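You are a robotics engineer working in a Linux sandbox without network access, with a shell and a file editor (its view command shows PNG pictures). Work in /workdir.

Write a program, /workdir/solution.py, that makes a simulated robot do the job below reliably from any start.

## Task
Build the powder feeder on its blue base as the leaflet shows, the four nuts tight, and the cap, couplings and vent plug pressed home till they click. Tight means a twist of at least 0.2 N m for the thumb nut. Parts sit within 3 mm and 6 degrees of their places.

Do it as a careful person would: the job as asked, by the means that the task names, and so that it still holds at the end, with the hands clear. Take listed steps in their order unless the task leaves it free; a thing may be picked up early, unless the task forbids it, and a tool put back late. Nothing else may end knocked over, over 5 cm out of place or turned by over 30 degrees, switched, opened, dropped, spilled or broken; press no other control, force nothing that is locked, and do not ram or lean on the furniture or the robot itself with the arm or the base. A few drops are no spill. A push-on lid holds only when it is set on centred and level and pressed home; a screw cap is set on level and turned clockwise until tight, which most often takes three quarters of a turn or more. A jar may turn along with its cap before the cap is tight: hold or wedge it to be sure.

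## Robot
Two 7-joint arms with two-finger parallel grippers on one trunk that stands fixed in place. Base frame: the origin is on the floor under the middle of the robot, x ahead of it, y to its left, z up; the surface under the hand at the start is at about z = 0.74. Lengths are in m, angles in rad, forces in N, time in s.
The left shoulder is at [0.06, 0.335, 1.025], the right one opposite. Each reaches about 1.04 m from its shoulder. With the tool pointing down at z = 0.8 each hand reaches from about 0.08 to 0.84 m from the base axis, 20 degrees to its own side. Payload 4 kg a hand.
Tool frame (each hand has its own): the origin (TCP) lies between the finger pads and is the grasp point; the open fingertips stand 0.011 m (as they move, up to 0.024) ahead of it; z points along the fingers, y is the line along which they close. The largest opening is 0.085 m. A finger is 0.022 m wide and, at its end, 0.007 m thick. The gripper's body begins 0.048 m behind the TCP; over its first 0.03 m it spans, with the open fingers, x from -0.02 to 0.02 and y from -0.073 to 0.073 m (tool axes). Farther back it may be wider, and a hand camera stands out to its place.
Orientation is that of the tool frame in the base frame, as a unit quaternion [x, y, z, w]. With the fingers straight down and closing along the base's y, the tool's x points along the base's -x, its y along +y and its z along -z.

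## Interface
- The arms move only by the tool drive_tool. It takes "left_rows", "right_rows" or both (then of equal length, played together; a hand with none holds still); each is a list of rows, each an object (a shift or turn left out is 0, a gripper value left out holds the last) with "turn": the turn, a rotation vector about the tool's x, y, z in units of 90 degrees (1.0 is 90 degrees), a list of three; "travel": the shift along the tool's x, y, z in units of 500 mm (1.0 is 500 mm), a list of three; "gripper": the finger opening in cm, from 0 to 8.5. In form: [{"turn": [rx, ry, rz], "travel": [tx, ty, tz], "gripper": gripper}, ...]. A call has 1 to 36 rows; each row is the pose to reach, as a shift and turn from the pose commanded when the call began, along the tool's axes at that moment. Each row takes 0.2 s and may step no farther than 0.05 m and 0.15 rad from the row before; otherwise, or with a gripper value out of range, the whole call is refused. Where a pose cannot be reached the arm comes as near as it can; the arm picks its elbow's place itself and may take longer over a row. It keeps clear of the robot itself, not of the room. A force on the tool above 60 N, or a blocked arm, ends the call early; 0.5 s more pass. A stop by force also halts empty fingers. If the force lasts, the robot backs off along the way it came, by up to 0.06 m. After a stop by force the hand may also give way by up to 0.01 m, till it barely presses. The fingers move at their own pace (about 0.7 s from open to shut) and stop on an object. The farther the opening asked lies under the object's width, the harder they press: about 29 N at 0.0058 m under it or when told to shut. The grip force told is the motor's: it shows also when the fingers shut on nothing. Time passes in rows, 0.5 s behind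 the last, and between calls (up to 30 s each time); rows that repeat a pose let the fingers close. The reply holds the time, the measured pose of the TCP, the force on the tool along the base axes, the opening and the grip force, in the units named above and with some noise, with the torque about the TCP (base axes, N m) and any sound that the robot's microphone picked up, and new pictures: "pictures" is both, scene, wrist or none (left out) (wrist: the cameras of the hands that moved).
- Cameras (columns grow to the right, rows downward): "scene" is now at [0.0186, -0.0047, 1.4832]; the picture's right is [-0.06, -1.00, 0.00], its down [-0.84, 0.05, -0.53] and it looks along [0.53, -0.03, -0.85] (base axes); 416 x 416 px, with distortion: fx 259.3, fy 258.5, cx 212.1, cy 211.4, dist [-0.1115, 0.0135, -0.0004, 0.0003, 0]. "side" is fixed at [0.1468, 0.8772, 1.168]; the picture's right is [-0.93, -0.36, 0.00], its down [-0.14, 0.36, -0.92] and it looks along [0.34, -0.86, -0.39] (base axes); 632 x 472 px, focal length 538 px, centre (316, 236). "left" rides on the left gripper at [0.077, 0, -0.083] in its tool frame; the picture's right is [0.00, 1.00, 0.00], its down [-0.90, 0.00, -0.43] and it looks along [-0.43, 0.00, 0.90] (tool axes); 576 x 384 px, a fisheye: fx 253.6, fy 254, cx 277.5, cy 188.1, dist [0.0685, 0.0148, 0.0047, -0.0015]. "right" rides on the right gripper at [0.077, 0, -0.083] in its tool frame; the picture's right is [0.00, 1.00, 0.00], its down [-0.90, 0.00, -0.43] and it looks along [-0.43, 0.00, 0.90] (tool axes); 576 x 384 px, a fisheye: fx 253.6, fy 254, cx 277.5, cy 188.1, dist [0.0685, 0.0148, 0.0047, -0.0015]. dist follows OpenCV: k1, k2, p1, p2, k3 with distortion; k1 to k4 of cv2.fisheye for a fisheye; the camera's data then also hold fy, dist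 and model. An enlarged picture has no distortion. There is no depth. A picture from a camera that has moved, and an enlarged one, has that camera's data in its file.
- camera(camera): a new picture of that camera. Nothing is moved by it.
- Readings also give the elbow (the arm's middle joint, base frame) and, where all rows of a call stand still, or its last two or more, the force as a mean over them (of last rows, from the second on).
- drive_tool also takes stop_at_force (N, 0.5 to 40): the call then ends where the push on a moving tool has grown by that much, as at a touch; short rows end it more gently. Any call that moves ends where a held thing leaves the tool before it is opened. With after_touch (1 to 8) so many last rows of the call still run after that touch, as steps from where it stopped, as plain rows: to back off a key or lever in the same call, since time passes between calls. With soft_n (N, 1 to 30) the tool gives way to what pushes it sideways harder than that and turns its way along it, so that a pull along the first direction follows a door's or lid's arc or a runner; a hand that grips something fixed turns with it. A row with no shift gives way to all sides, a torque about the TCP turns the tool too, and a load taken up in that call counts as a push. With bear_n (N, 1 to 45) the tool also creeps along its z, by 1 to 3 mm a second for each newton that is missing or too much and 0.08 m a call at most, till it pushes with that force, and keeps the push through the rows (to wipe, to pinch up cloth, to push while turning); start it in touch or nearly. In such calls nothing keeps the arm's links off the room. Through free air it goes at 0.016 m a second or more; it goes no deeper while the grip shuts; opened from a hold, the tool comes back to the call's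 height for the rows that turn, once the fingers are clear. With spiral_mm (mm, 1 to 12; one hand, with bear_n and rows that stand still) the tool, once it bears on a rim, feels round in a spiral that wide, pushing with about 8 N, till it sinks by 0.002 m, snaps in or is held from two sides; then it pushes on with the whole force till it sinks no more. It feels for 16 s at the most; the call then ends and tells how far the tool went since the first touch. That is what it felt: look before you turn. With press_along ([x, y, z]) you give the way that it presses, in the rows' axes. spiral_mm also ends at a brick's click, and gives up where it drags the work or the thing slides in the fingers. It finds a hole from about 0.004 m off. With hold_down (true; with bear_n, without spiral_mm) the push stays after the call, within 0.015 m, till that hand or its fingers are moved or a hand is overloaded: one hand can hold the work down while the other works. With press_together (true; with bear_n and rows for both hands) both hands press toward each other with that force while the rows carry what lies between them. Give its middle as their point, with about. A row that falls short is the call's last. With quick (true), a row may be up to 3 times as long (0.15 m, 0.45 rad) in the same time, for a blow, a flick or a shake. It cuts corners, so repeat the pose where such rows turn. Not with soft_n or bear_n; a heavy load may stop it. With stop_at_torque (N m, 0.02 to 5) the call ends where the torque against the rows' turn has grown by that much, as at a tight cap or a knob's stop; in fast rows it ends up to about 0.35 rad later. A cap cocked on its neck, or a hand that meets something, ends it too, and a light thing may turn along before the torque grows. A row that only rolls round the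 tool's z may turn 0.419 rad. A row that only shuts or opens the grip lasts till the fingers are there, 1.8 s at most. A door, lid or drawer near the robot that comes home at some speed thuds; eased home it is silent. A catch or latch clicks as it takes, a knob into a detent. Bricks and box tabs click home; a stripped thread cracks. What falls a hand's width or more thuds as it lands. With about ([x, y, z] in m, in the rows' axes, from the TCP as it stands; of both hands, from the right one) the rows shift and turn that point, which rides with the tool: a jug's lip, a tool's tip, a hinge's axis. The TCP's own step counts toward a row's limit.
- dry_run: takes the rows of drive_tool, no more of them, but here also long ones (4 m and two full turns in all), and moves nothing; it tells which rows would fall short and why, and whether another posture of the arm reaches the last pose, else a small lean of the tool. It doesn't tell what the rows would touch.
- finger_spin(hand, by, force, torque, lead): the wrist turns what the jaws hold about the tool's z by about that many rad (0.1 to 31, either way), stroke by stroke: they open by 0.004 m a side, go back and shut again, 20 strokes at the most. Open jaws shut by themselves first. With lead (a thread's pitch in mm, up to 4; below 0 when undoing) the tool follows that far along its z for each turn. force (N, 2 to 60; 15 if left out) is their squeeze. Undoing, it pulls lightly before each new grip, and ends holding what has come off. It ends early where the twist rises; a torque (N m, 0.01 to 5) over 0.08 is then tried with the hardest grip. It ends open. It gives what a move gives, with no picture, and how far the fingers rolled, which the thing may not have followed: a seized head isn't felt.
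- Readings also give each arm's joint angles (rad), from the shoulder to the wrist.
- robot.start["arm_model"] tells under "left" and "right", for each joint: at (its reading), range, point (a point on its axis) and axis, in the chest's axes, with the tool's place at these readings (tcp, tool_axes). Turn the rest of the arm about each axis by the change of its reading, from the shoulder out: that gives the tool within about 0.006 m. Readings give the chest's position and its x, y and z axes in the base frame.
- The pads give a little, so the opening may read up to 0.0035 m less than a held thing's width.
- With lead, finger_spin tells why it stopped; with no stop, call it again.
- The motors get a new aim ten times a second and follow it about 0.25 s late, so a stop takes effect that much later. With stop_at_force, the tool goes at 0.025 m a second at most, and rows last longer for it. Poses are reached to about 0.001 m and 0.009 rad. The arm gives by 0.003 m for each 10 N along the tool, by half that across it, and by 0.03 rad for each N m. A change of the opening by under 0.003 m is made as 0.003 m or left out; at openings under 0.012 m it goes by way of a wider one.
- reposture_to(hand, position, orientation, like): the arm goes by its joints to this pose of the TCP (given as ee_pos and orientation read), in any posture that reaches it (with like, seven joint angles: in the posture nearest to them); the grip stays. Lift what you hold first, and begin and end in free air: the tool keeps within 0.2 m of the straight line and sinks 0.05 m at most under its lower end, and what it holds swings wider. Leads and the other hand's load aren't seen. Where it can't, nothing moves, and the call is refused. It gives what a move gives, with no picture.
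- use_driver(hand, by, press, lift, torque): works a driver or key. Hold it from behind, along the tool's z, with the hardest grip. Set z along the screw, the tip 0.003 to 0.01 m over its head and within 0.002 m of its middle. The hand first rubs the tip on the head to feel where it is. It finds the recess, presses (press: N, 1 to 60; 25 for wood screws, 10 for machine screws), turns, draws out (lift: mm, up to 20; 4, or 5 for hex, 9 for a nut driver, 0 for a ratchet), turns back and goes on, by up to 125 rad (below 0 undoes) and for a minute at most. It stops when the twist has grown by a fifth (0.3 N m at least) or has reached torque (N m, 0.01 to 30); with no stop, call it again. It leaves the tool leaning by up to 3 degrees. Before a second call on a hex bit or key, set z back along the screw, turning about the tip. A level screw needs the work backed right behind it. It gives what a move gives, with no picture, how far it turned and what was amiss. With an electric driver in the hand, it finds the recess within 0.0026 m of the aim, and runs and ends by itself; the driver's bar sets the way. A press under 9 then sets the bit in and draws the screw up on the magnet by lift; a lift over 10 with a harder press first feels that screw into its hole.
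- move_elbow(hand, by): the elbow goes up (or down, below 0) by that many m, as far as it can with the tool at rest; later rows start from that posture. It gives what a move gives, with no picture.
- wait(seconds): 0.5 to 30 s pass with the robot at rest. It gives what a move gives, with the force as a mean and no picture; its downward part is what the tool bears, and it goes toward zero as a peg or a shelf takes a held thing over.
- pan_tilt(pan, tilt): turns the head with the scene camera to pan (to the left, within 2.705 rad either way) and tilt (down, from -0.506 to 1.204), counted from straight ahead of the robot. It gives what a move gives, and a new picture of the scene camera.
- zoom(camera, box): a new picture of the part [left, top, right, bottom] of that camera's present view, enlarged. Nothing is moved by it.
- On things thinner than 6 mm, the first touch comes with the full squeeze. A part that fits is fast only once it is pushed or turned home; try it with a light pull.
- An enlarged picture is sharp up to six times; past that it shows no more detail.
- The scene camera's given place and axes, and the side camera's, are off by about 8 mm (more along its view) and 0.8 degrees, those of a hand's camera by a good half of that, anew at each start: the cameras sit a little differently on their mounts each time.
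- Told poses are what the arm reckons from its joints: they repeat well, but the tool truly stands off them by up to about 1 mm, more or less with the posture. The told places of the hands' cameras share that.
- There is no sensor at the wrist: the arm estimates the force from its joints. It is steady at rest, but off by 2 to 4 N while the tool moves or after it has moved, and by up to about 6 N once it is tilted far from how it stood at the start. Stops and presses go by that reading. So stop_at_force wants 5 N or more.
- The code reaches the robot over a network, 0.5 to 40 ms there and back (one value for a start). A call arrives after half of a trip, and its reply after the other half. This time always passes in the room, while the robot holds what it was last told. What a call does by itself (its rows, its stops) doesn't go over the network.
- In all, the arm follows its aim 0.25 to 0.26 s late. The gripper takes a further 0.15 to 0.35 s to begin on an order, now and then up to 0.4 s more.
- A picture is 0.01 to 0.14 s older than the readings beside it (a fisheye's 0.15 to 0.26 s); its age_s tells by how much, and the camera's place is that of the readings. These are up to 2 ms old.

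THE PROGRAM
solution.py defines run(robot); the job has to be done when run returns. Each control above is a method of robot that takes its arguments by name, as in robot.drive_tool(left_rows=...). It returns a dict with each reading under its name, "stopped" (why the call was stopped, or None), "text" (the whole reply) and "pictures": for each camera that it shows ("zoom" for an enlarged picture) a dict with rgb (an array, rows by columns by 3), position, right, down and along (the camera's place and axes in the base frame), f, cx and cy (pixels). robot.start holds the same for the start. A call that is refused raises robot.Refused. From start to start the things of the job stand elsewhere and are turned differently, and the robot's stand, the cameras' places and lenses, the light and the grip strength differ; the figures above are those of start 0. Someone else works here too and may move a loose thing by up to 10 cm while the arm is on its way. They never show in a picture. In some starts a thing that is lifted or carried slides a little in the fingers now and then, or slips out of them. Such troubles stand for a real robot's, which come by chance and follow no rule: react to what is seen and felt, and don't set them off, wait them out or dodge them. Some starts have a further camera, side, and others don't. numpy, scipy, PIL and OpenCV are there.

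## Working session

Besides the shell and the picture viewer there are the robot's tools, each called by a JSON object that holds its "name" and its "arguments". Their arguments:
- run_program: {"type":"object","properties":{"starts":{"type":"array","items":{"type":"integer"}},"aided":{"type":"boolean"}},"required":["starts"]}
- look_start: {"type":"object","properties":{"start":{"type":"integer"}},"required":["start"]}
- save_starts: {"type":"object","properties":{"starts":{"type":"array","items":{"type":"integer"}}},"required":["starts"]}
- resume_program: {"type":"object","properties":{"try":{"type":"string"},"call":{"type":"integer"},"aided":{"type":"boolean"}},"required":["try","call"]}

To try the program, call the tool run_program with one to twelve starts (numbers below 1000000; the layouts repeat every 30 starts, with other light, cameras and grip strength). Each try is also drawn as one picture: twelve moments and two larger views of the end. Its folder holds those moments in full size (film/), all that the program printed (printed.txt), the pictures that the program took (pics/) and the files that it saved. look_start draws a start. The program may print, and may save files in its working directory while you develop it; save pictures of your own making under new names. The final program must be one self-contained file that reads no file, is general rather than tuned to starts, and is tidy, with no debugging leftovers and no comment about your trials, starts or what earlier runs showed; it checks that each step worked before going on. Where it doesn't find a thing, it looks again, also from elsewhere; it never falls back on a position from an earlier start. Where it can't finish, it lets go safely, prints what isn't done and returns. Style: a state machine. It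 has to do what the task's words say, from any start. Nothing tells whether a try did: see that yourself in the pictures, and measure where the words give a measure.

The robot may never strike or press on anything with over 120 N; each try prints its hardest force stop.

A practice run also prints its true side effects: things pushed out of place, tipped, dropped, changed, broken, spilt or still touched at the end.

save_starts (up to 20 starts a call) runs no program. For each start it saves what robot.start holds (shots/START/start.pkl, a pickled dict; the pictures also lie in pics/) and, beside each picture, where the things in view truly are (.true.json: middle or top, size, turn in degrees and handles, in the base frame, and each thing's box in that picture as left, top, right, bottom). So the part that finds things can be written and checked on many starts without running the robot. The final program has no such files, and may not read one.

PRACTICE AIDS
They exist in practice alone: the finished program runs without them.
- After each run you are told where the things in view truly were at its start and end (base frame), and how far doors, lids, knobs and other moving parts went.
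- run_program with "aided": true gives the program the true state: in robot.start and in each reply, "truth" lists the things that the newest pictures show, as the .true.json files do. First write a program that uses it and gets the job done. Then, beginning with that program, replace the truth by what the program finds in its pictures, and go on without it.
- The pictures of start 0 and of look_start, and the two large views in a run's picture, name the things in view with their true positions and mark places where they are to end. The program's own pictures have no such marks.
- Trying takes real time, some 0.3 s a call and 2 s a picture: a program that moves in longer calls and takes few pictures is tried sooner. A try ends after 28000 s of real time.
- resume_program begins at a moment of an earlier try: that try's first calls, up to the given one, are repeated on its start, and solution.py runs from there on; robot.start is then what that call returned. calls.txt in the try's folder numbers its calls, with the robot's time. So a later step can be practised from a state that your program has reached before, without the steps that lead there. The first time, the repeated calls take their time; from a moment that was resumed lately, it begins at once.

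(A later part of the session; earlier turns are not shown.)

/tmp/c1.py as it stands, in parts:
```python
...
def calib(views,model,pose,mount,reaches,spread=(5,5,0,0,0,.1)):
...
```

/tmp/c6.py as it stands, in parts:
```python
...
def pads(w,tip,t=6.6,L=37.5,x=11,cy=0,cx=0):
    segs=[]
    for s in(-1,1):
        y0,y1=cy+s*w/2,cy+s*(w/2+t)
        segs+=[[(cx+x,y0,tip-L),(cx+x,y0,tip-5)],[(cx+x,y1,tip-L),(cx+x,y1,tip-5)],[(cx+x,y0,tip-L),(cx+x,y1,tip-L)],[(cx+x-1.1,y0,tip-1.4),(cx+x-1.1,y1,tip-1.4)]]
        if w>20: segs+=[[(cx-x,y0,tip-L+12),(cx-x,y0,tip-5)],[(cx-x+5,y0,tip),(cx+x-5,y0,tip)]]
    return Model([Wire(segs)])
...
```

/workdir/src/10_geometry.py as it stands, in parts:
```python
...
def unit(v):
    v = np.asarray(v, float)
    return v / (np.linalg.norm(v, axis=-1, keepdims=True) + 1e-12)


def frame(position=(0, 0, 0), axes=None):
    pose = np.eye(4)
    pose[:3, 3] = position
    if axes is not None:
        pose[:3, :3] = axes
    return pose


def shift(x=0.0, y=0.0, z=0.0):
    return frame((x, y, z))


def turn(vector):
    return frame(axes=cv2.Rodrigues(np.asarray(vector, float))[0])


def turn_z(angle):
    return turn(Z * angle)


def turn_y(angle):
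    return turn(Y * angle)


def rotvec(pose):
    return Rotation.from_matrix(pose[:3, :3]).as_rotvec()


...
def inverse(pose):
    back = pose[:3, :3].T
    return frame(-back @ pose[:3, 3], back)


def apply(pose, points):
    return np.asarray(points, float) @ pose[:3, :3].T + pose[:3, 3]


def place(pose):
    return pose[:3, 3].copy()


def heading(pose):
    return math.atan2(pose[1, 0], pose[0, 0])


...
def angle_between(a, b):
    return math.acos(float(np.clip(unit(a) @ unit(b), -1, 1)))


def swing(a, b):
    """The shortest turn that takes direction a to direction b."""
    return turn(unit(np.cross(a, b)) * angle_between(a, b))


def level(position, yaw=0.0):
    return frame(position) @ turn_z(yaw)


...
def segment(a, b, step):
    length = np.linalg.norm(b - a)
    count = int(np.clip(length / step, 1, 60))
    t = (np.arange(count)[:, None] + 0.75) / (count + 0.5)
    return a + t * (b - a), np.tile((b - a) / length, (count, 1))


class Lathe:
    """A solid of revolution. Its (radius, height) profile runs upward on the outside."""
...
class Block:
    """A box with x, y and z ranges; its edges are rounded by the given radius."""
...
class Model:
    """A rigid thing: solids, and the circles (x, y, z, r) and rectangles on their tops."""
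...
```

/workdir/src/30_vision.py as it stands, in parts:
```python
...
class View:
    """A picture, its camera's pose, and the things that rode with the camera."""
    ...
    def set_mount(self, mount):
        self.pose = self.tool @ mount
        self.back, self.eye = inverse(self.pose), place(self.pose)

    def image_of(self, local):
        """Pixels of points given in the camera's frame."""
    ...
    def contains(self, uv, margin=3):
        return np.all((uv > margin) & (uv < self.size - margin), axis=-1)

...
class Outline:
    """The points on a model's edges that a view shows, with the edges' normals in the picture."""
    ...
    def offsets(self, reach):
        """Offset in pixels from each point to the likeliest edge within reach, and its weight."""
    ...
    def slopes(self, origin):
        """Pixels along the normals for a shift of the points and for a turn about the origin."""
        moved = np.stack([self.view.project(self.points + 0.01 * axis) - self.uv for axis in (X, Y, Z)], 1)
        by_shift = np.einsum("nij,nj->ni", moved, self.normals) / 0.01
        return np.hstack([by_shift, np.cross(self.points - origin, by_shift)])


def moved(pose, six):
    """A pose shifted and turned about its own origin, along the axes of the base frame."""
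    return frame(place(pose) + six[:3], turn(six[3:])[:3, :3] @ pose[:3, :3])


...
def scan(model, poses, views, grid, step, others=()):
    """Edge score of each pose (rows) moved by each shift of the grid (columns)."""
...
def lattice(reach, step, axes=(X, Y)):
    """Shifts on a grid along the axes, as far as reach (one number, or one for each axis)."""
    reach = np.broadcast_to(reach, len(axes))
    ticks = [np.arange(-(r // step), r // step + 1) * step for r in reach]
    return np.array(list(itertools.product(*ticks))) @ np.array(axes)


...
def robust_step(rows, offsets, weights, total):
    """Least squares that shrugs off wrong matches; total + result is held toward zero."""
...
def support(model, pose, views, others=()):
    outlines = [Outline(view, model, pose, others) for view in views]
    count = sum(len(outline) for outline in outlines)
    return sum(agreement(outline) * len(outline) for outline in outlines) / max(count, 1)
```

```bash
cd /workdir
cat > src/20_models.py <<'E'


# ---------------------------------------------------------------------------
# The feeder, its parts and the hand
# ---------------------------------------------------------------------------

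TABLE_Z = 740.0
CORNERS = [(-54, -54), (54, 54), (54, -54), (-54, 54)]
STUD_TOP = 107.0


def lathe(paint, *profile, **options):
    return Model([Lathe(profile, paint, **options)])


BASE = Model([
    Block((-72, 72), (-72, 72), (0, 30), "blue", rounding=3.0),
    Lathe([(0, 30), (52, 30), (52, 33), (50, 35), (0, 35)], "metal"),
    Lathe([(0, 35), (7, 35), (7, 43), (0, 43)], "metal"),
    Block((-4.8, 4.8), (-4.8, 4.8), (43, 61.6), "metal"),
    Lathe([(0, 63), (3, 63), (3, 71.5), (2, 73), (0, 73)], "metal"),
    Lathe([(0, 70), (12.8, 70), (12.8, 106.3), (0, 106.3)], "black",
          at=(0, 0, 15.7), axes=turn_y(90 * DEG)[:3, :3]),
    *[Lathe([(0, 30), (3.95, 30), (3.95, 106), (3, STUD_TOP), (0, STUD_TOP)], "metal", at=(x, y, 0))
      for x, y in CORNERS]])

RACK_TOP = 23.5
RACK = Model([Block((-55, 55), (-115, 115), (0, RACK_TOP), "slate")],
             circles=[(-32, -68, RACK_TOP, 4.3), (-32, -14, RACK_TOP, 4.3), (-32, 40, RACK_TOP, 4.3),
                      (22, 78, RACK_TOP, 12.4), (22, 14, RACK_TOP, 5.6)],
             slots=[(22, -38, RACK_TOP, 22, 16), (22, -92, RACK_TOP, 22, 16)])

GLIDE_RING = lathe("white", (7.5, 0), (22, 0), (22, 9.3), (21.3, 10), (8.2, 10), (7.5, 9.3))
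DISC = Model([Lathe([(0, 0), (46, 0), (46, 6), (13.5, 6), (13.5, 18.3), (12.8, 19), (0, 19)], "metal")],
             circles=[(0, 0, 6, 33), (0, 0, 6, 39)], slots=[(0, 0, 19, 10.5, 10.5)])
CAP = lathe("red", (0, 0), (9, 0), (9, 12.9), (7.5, 14.4), (0, 14.4))
CHAMBER_RING = lathe("clear", (52.5, 0), (58, 0), (58, 52), (52.5, 52), clear=True)
COVER = Model([Block((-68, 68), (-68, 68), (0, 10), "metal"),
               Lathe([(12.4, 9.9), (20, 9.9), (20, 31.5), (19.5, 32), (13.9, 32), (12.4, 30.5)], "metal",
                     at=(0, 30, 0))],
              circles=[(x, y, 10, 4.6) for x, y in CORNERS]
              + [(x, -44, 10, r) for x in (-17, 17) for r in (4.3, 5.45, 10.8)],
              slots=[(x, -4, 10, 15.9, 21.9) for x in (-36, 36)])
NUT = lathe("brass", (4.3, 0), (8, 0), (8, 2), (13.95, 2), (13.95, 15), (4.3, 15))
FUNNEL = lathe("metal", (5.6, 0), (11, 0), (12, 1), (12, 18), (19, 18), (29, 41), (29, 55.5), (28.5, 56),
               (26.5, 56), (25.5, 55), (25.5, 46), (21, 46), (5.6, 17.5))
STIRRER = lathe("brass", (0, 0), (4.2, 0), (5.2, 1), (5.2, 16), (13, 28), (6, 36), (6, 72), (5, 73), (0, 73))
SIGHT_TUBE = lathe("clear", (21, 0), (25, 0), (25, 56), (21, 56), clear=True)
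SIEVE = lathe("orange", (0, 0), (19.5, 0), (20.5, 1), (20.5, 10), (26, 10), (26, 19.5), (25.5, 20),
              (18, 20), (17, 19), (17, 2), (0, 2))
LID = lathe("blue", (4.3, 0), (15.5, 0), (16.5, 1), (16.5, 8), (27.8, 8), (27.8, 19.2), (27, 20),
            (5.3, 20), (4.3, 19))
VENT_PLUG = lathe("black", (0, 0), (2.7, 0), (3.9, 1.8), (3.9, 9), (9, 9), (9, 20), (6, 23), (0, 23))


def shoe(paint):
    return Model([Block((-7.5, 7.5), (-10.5, 10.5), (0, 43), paint, rounding=0.8),
                  Block((-11, 11), (-14, 14), (41, 55), paint, rounding=1.2)])


def coupling(paint):
    return Model([Lathe([(0, 0), (2.8, 0), (3.9, 1.5), (3.9, 9), (0, 9)], "brass"),
                  Lathe([(0, 9), (8, 9), (8, 23.1), (7, 24.1), (6, 24.1), (6, 27.1), (7.45, 27.1),
                         (7.45, 30.1), (0, 30.1)], paint)])


PAD_LENGTH, PAD_WIDTH, PAD_THICKNESS, PAD_CORNER = 37.2, 22.0, 6.65, 4.5
WIDEST = 85.0
WRIST_BEHIND = 309.5


def fingertip(opening):
    """How far the fingertips stand ahead of the tool's origin."""
    return math.sqrt(57.15 ** 2 - (opening / 2 - 5.8) ** 2) - 32.8


def hand_model(opening):
    """The hand and wrist in the tool's frame; the first two solids are the pads."""
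    tip, half = fingertip(opening), opening / 2

    def pair(width, inner, outer, back, front):
        return [Block((-width / 2, width / 2), sorted((side * (half + inner), side * (half + outer))),
                      (tip - back, tip - front), "black") for side in (-1, 1)]

    return Model([*pair(PAD_WIDTH, 0, PAD_THICKNESS, PAD_LENGTH, 0),
                  *pair(16, PAD_THICKNESS, 13.5, 40, 6),
                  *pair(36, 0.5, 31, 60, 38),
                  Block((-20, 20), (-73, 73), (-95, min(tip - 54, -44)), "black"),
                  Block((63, 99), (-16, 16), (-114, -79), "black"),
                  Block((36, 70), (-8, 8), (-124, -100), "black"),
                  Block((-56, -30), (-20, 20), (-118, -78), "black"),
                  Block((30, 76), (-48, 48), (-162, -136), "white"),
                  Lathe([(0, -WRIST_BEHIND - 45), (50, -WRIST_BEHIND - 45), (50, -230), (39, -190),
                         (39, -92), (0, -92)], "white")])


def finger_shadow(opening):
    """What the fingers hide from the hand's camera."""
    return Model(hand_model(opening).solids[:6])


class PadEdges:
    """The edges of the two pads that the hand's camera sees best."""

    clear = True

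    def __init__(self, opening):
        tip, x = fingertip(opening), PAD_WIDTH / 2
        back, front = tip - PAD_LENGTH, tip - PAD_CORNER - 0.5
        self.lines = []
        for side in (-1, 1):
            inner, outer = side * opening / 2, side * (opening / 2 + PAD_THICKNESS)
            self.lines += [((x, inner, back), (x, inner, front)), ((x, outer, back), (x, outer, front)),
                           ((x, inner, back), (x, outer, back)),
                           ((x - 1.1, inner, tip - 1.4), (x - 1.1, outer, tip - 1.4)),
                           ((-x, inner, back + 12), (-x, inner, front)),
                           ((5 - x, inner, tip), (x - 5, inner, tip))]

    def edges(self, eye, step):
        return [segment(np.array(a), np.array(b), step) for a, b in self.lines]
E
cat > src/40_arm.py <<'E'


# ---------------------------------------------------------------------------
# Arms
# ---------------------------------------------------------------------------

DOWN = frame(axes=np.diag([-1.0, 1.0, -1.0]))
UPPER_ARM, FOREARM = 420.8, 314.5
REACH = 716.0
ROW_SHIFT, ROW_TURN, ROWS_PER_CALL = 45.0, 0.14, 34


def pointing_down(position, yaw=0.0, tilt=0.0):
    """A tool pose with the camera toward the yaw; a tilt above 0 lifts the camera's side."""
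    return level(position, yaw + math.pi) @ DOWN @ turn_y(tilt)


def backed_off(pose, distance):
    return pose @ shift(z=-distance)


def raised(pose, height):
    return shift(z=height) @ pose


def between(start, end, step=ROW_SHIFT, extra_roll=0.0):
    """Poses from start (left out) to end: the tool's axis swings the short way while it rolls."""
    lean = rotvec(swing(start[:3, 2], end[:3, 2]))
    roll = heading(inverse(turn(lean) @ frame(axes=start[:3, :3])) @ end) + extra_roll
    travel = place(end) - place(start)
    count = max(1, math.ceil(np.linalg.norm(travel) / step),
                math.ceil(math.hypot(np.linalg.norm(lean), roll) / ROW_TURN))
    return [frame(place(start) + t * travel, (turn(t * lean) @ start @ turn_z(t * roll))[:3, :3])
            for t in np.arange(1, count + 1) / count]


class Arm:
    """One arm with its hand and camera."""

    def __init__(self, robot, side):
        self.robot, self.side = robot, side
        self.outward = 1 if side == "left" else -1
        model = robot.start["arm_model"][side]
        chest = frame(1000 * np.array(robot.start["chest position"]), np.array(robot.start["chest axes"]).T)
        self.shoulder = apply(chest, 1000 * np.array(model["point"][1]))
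        self.mount = TOLD_MOUNT
        self.note(robot.start)
        self.lens = View(robot.start["pictures"][side])
        self.camera_offset = place(self.lens.tool) - place(self.pose)

    def note(self, reply):
        def reading(name):
            return np.array(reply[f"{self.side}_{name}"], float)

        self.pose = frame(1000 * reading("ee_pos"), Rotation.from_quat(reading("orientation")).as_matrix())
        self.opening = 1000 * float(reading("grip_width"))
        self.squeeze = float(reading("grasp_force"))
        self.force = reading("wrist_force")
        self.joints = reading("joint angles")
        self.reply, self.still = reply, False

    def posture(self, pose, swivel=15 * DEG):
        """Distance from shoulder to wrist, bend of the wrist and its roll joint, for a tool pose."""
        axis = pose[:3, 2]
        to_wrist = place(pose) - WRIST_BEHIND * axis - self.shoulder
        distance = np.linalg.norm(to_wrist)
        ahead = to_wrist / distance
        along = np.clip((UPPER_ARM ** 2 - FOREARM ** 2 + distance ** 2) / (2 * distance), 0, UPPER_ARM)
        left = unit(np.cross(Z, ahead))
        up = math.cos(swivel) * np.cross(ahead, left) + math.sin(swivel) * self.outward * left
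        forearm = unit(to_wrist - along * ahead - math.sqrt(UPPER_ARM ** 2 - along ** 2) * up)
        hinge = np.cross(forearm, axis) @ pose[:3, :3]
        return distance, angle_between(forearm, axis), math.atan2(-hinge[0], -hinge[1])

    def strain(self, pose):
        """0 for an easy pose, 1 and more for one that the arm should not be asked for."""
        distance, bend, roll = self.posture(pose)
        return max(0.0, (distance - REACH + 50) / 50, (380 - distance) / 90,
                   (bend - 1.65) / 0.3, (0.8 - bend) / 0.35, (abs(roll) - 2.0) / 0.7)

    def drive(self, path, opening=None, **options):
        """Runs along poses that lie one row apart. True unless a call was stopped."""
        while path:
            back, rows = inverse(self.pose), []
            for pose in path[:ROWS_PER_CALL]:
                change = back @ pose
                rotation = rotvec(change)
                if rows and np.linalg.norm(rotation) > 2.9:
                    break
                rows.append({"travel": (place(change) / 500).tolist(),
                             "turn": (rotation / (90 * DEG)).tolist()})
            if opening is not None:
                rows[0]["gripper"] = float(np.clip(opening, 0, WIDEST)) / 10
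            self.note(self.robot.drive_tool(**{f"{self.side}_rows": rows}, **options))
            if self.reply["stopped"]:
                return False
            reached, path = path[len(rows) - 1], path[len(rows):]
            if path and self.miss(reached) > 15:
                return False
            if path:
                path = between(self.pose, path[0]) + path[1:]
        return True

    def miss(self, pose):
        """How far the tool is from a pose; a turn counts as 100 mm to the radian."""
        change = inverse(self.pose) @ pose
        return np.linalg.norm(place(change)) + 100 * np.linalg.norm(rotvec(change))

    def move(self, pose, step=ROW_SHIFT, **options):
        return self.drive(between(self.pose, pose, step), **options)

    def set_opening(self, opening):
        self.drive([self.pose], opening=opening)

    def rest(self):
        self.note(self.robot.wait(seconds=0.5))
        self.still = True

    def look(self, point, radius, held=()):
        """An enlarged picture of a ball around a point; None if the camera does not face it."""
        if not self.still:
            self.rest()
        local = apply(inverse(self.pose @ self.mount), point)
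        middle = self.lens.image_of(local)
        if local[2] < 20 or not self.lens.contains(middle, 10):
            return None
        half = np.clip(self.lens.focal[0] * math.atan2(radius, np.linalg.norm(local)), 44, 150)
        middle = np.clip(middle, half, self.lens.size - half)
        box = np.concatenate([middle - half, middle + half]).round().astype(int).tolist()
        picture = dict(self.robot.zoom(camera=self.side, box=box)["pictures"]["zoom"])
        told = place(View(picture).tool)
        self.camera_offset += 0.3 * (told - place(self.pose) - self.camera_offset)
        picture["position"] = np.array(picture["position"]) - self.camera_offset / 1000
        return View(picture, self.mount, [(finger_shadow(self.opening), np.eye(4)), *held])
E
cat > /tmp/t1.py <<'E'
exec(open('/workdir/dev/devlib.py').read())
class R: pass
for s in (0,1,5,20):
    r=R(); r.start=pickle.load(open(f'/workdir/shots/{s}/start.pkl','rb'))
    for h in('left','right'):
        a=Arm(r,h); print(s,h,[np.array(a.posture(a.pose,sw*DEG)) for sw in(0,15,30)],a.joints[5:],a.camera_offset)
print(pointing_down((0,0,0),0,.3))
# finger-only calibration
D=pickle.load(open('/workdir/runs/007_start0/calib.pkl','rb'));M=pickle.load(open('/workdir/dev/mount0.pkl','rb'))
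for h in('left','right'):
    F=[(View(d['zoom']),Model([PadEdges(d['g']*1000)])) for d in D if d['h']==h and d['name']=='fingers' and d['g']>0.02]
    v,m=F[1]; g=lattice(10,1,(X,Y,Z)); sc=scan(m,[v.tool],[v],g,1.2); d=g[sc.argmax()]
    mount=shift(*(-d@v.tool[:3,:3]))@TOLD_MOUNT; tot=np.zeros(6); sp=np.array([5,5,5,.015,.015,.015])
    for reach in (2,1.5,1,.7,.5,.4,.3):
        rows=[];offs=[];ws=[]
        for v,m in F:
            v.set_mount(mount); o=Outline(v,m,v.tool); px=max(reach*o.scale,1.5); a,w=o.offsets(px)
            rows.append(-o.slopes(v.eye)@np.kron(np.eye(2),v.tool[:3,:3])*sp/px);offs.append(a/px);ws.append(w)
        ch=robust_step(np.vstack(rows),np.concatenate(offs),np.concatenate(ws),tot); tot+=ch; mount=moved(mount,ch*sp)
    print(h,place(mount),rotvec(mount@inverse(TOLD_MOUNT))/DEG,'multi',place(M[h]),rotvec(M[h]@inverse(TOLD_MOUNT))/DEG,[round(support(m,v.tool,[v]),2) for v,m in F])
E
python3 /tmp/t1.py
```

```text
0 left [array([545.51,   1.33,   2.63]), array([545.51,   1.36,   2.43]), array([545.51,   1.42,   2.24])] [1.36 2.41] [ 0.15  0.23 -0.46]
0 right [array([524.08,   1.35,  -3.06]), array([524.08,   1.37,  -2.85]), array([524.08,   1.43,  -2.64])] [1.54 2.43] [0.53 0.85 0.51]
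1 left [array([587.38,   1.52,   2.61]), array([587.38,   1.54,   2.43]), array([587.38,   1.59,   2.26])] [1.53 2.5 ] [ 0.39  0.13 -0.7 ]
1 right [array([524.67,   1.36,  -3.07]), array([524.67,   1.38,  -2.86]), array([524.67,   1.44,  -2.65])] [1.55 2.44] [ 1.19 -0.21  0.58]
5 left [array([528.94,   1.3 ,   2.98]), array([528.94,   1.33,   2.77]), array([528.94,   1.39,   2.57])] [1.37 2.62] [ 0.48  0.05 -0.62]
5 right [array([548.03,   1.25,  -2.85]), array([548.03,   1.28,  -2.64]), array([548.03,   1.34,  -2.44])] [1.32 2.49] [ 0.59 -1.01  0.69]
20 left [array([544.9 ,   1.31,  -2.9 ]), array([544.9 ,   1.33,  -3.11]), array([544.9 ,   1.4 ,   2.98])] [ 1.4 -2.5] [-0.13 -0.32 -0.83]
20 right [array([570.07,   1.38,  -2.57]), array([570.07,   1.4 ,  -2.38]), array([570.07,   1.45,  -2.19])] [1.38 2.46] [-0.84 -0.14  0.57]
[[ 0.96 -0.    0.3   0.  ]
 [-0.   -1.   -0.    0.  ]
 [ 0.3   0.   -0.96  0.  ]
 [ 0.    0.    0.    1.  ]]
left [ 73.77  -3.71 -77.22] [-0.22 -0.32 -0.26] multi [ 73.93  -3.8  -77.63] [-0.24 -0.49 -0.12] [0.84, 0.99, 0.97]
right [ 75.79  -0.35 -79.25] [0.06 0.39 0.08] multi [ 76.    -0.75 -77.53] [-0.02  0.23  0.08] [0.79, 0.95, 0.97]
```

```bash
cd /workdir && ls -la . src dev runs && wc -l src/* dev/*.py
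```

```text
.:
total 44
drwxr-xr-x  8 agent agent 4096 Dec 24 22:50 .
drwxr-xr-x 22 root  root  4096 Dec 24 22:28 ..
drwxr-xr-x  2 agent agent 4096 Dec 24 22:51 dev
drwxr-xr-x  2 agent agent 4096 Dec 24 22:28 pics
drwxr-xr-x  9 agent agent 4096 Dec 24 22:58 runs
drwxr-xr-x 32 agent agent 4096 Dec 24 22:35 shots
-rw-r--r--  1 agent agent 3202 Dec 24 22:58 solution.py
drwxr-xr-x  2 agent agent 4096 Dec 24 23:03 src
drwxr-xr-x  3 agent agent 4096 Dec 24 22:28 start0

dev:
total 28
drwxr-xr-x 2 agent agent 4096 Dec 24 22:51 .
drwxr-xr-x 8 agent agent 4096 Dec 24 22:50 ..
-rw-r--r-- 1 agent agent 3251 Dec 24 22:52 devlib.py
-rw-r--r-- 1 agent agent 2416 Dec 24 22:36 lib0.py
-rw-r--r-- 1 agent agent  564 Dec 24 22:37 mont.py
-rw-r--r-- 1 agent agent  457 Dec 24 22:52 mount0.pkl
-rw-r--r-- 1 agent agent  742 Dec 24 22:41 ortho.py

runs:
total 36
drwxr-xr-x 9 agent agent 4096 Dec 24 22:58 .
drwxr-xr-x 8 agent agent 4096 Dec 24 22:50 ..
drwxr-xr-x 4 agent agent 4096 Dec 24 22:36 003_start0
drwxr-xr-x 4 agent agent 4096 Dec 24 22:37 004_start0
drwxr-xr-x 4 agent agent 4096 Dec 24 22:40 005_start0
drwxr-xr-x 4 agent agent 4096 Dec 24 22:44 006_start0
drwxr-xr-x 4 agent agent 4096 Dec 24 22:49 007_start0
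drwxr-xr-x 4 agent agent 4096 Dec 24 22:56 008_start0
drwxr-xr-x 4 agent agent 4096 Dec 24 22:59 009_start0

src:
total 48
drwxr-xr-x 2 agent agent  4096 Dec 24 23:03 .
drwxr-xr-x 8 agent agent  4096 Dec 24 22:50 ..
-rw-r--r-- 1 agent agent 10057 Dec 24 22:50 10_geometry.py
-rw-r--r-- 1 agent agent  5837 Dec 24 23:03 20_models.py
-rw-r--r-- 1 agent agent 11731 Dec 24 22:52 30_vision.py
-rw-r--r-- 1 agent agent  6144 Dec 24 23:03 40_arm.py
  268 src/10_geometry.py
  120 src/20_models.py
  239 src/30_vision.py
  134 src/40_arm.py
   57 dev/devlib.py
   54 dev/lib0.py
   12 dev/mont.py
   13 dev/ortho.py
  897 total
```

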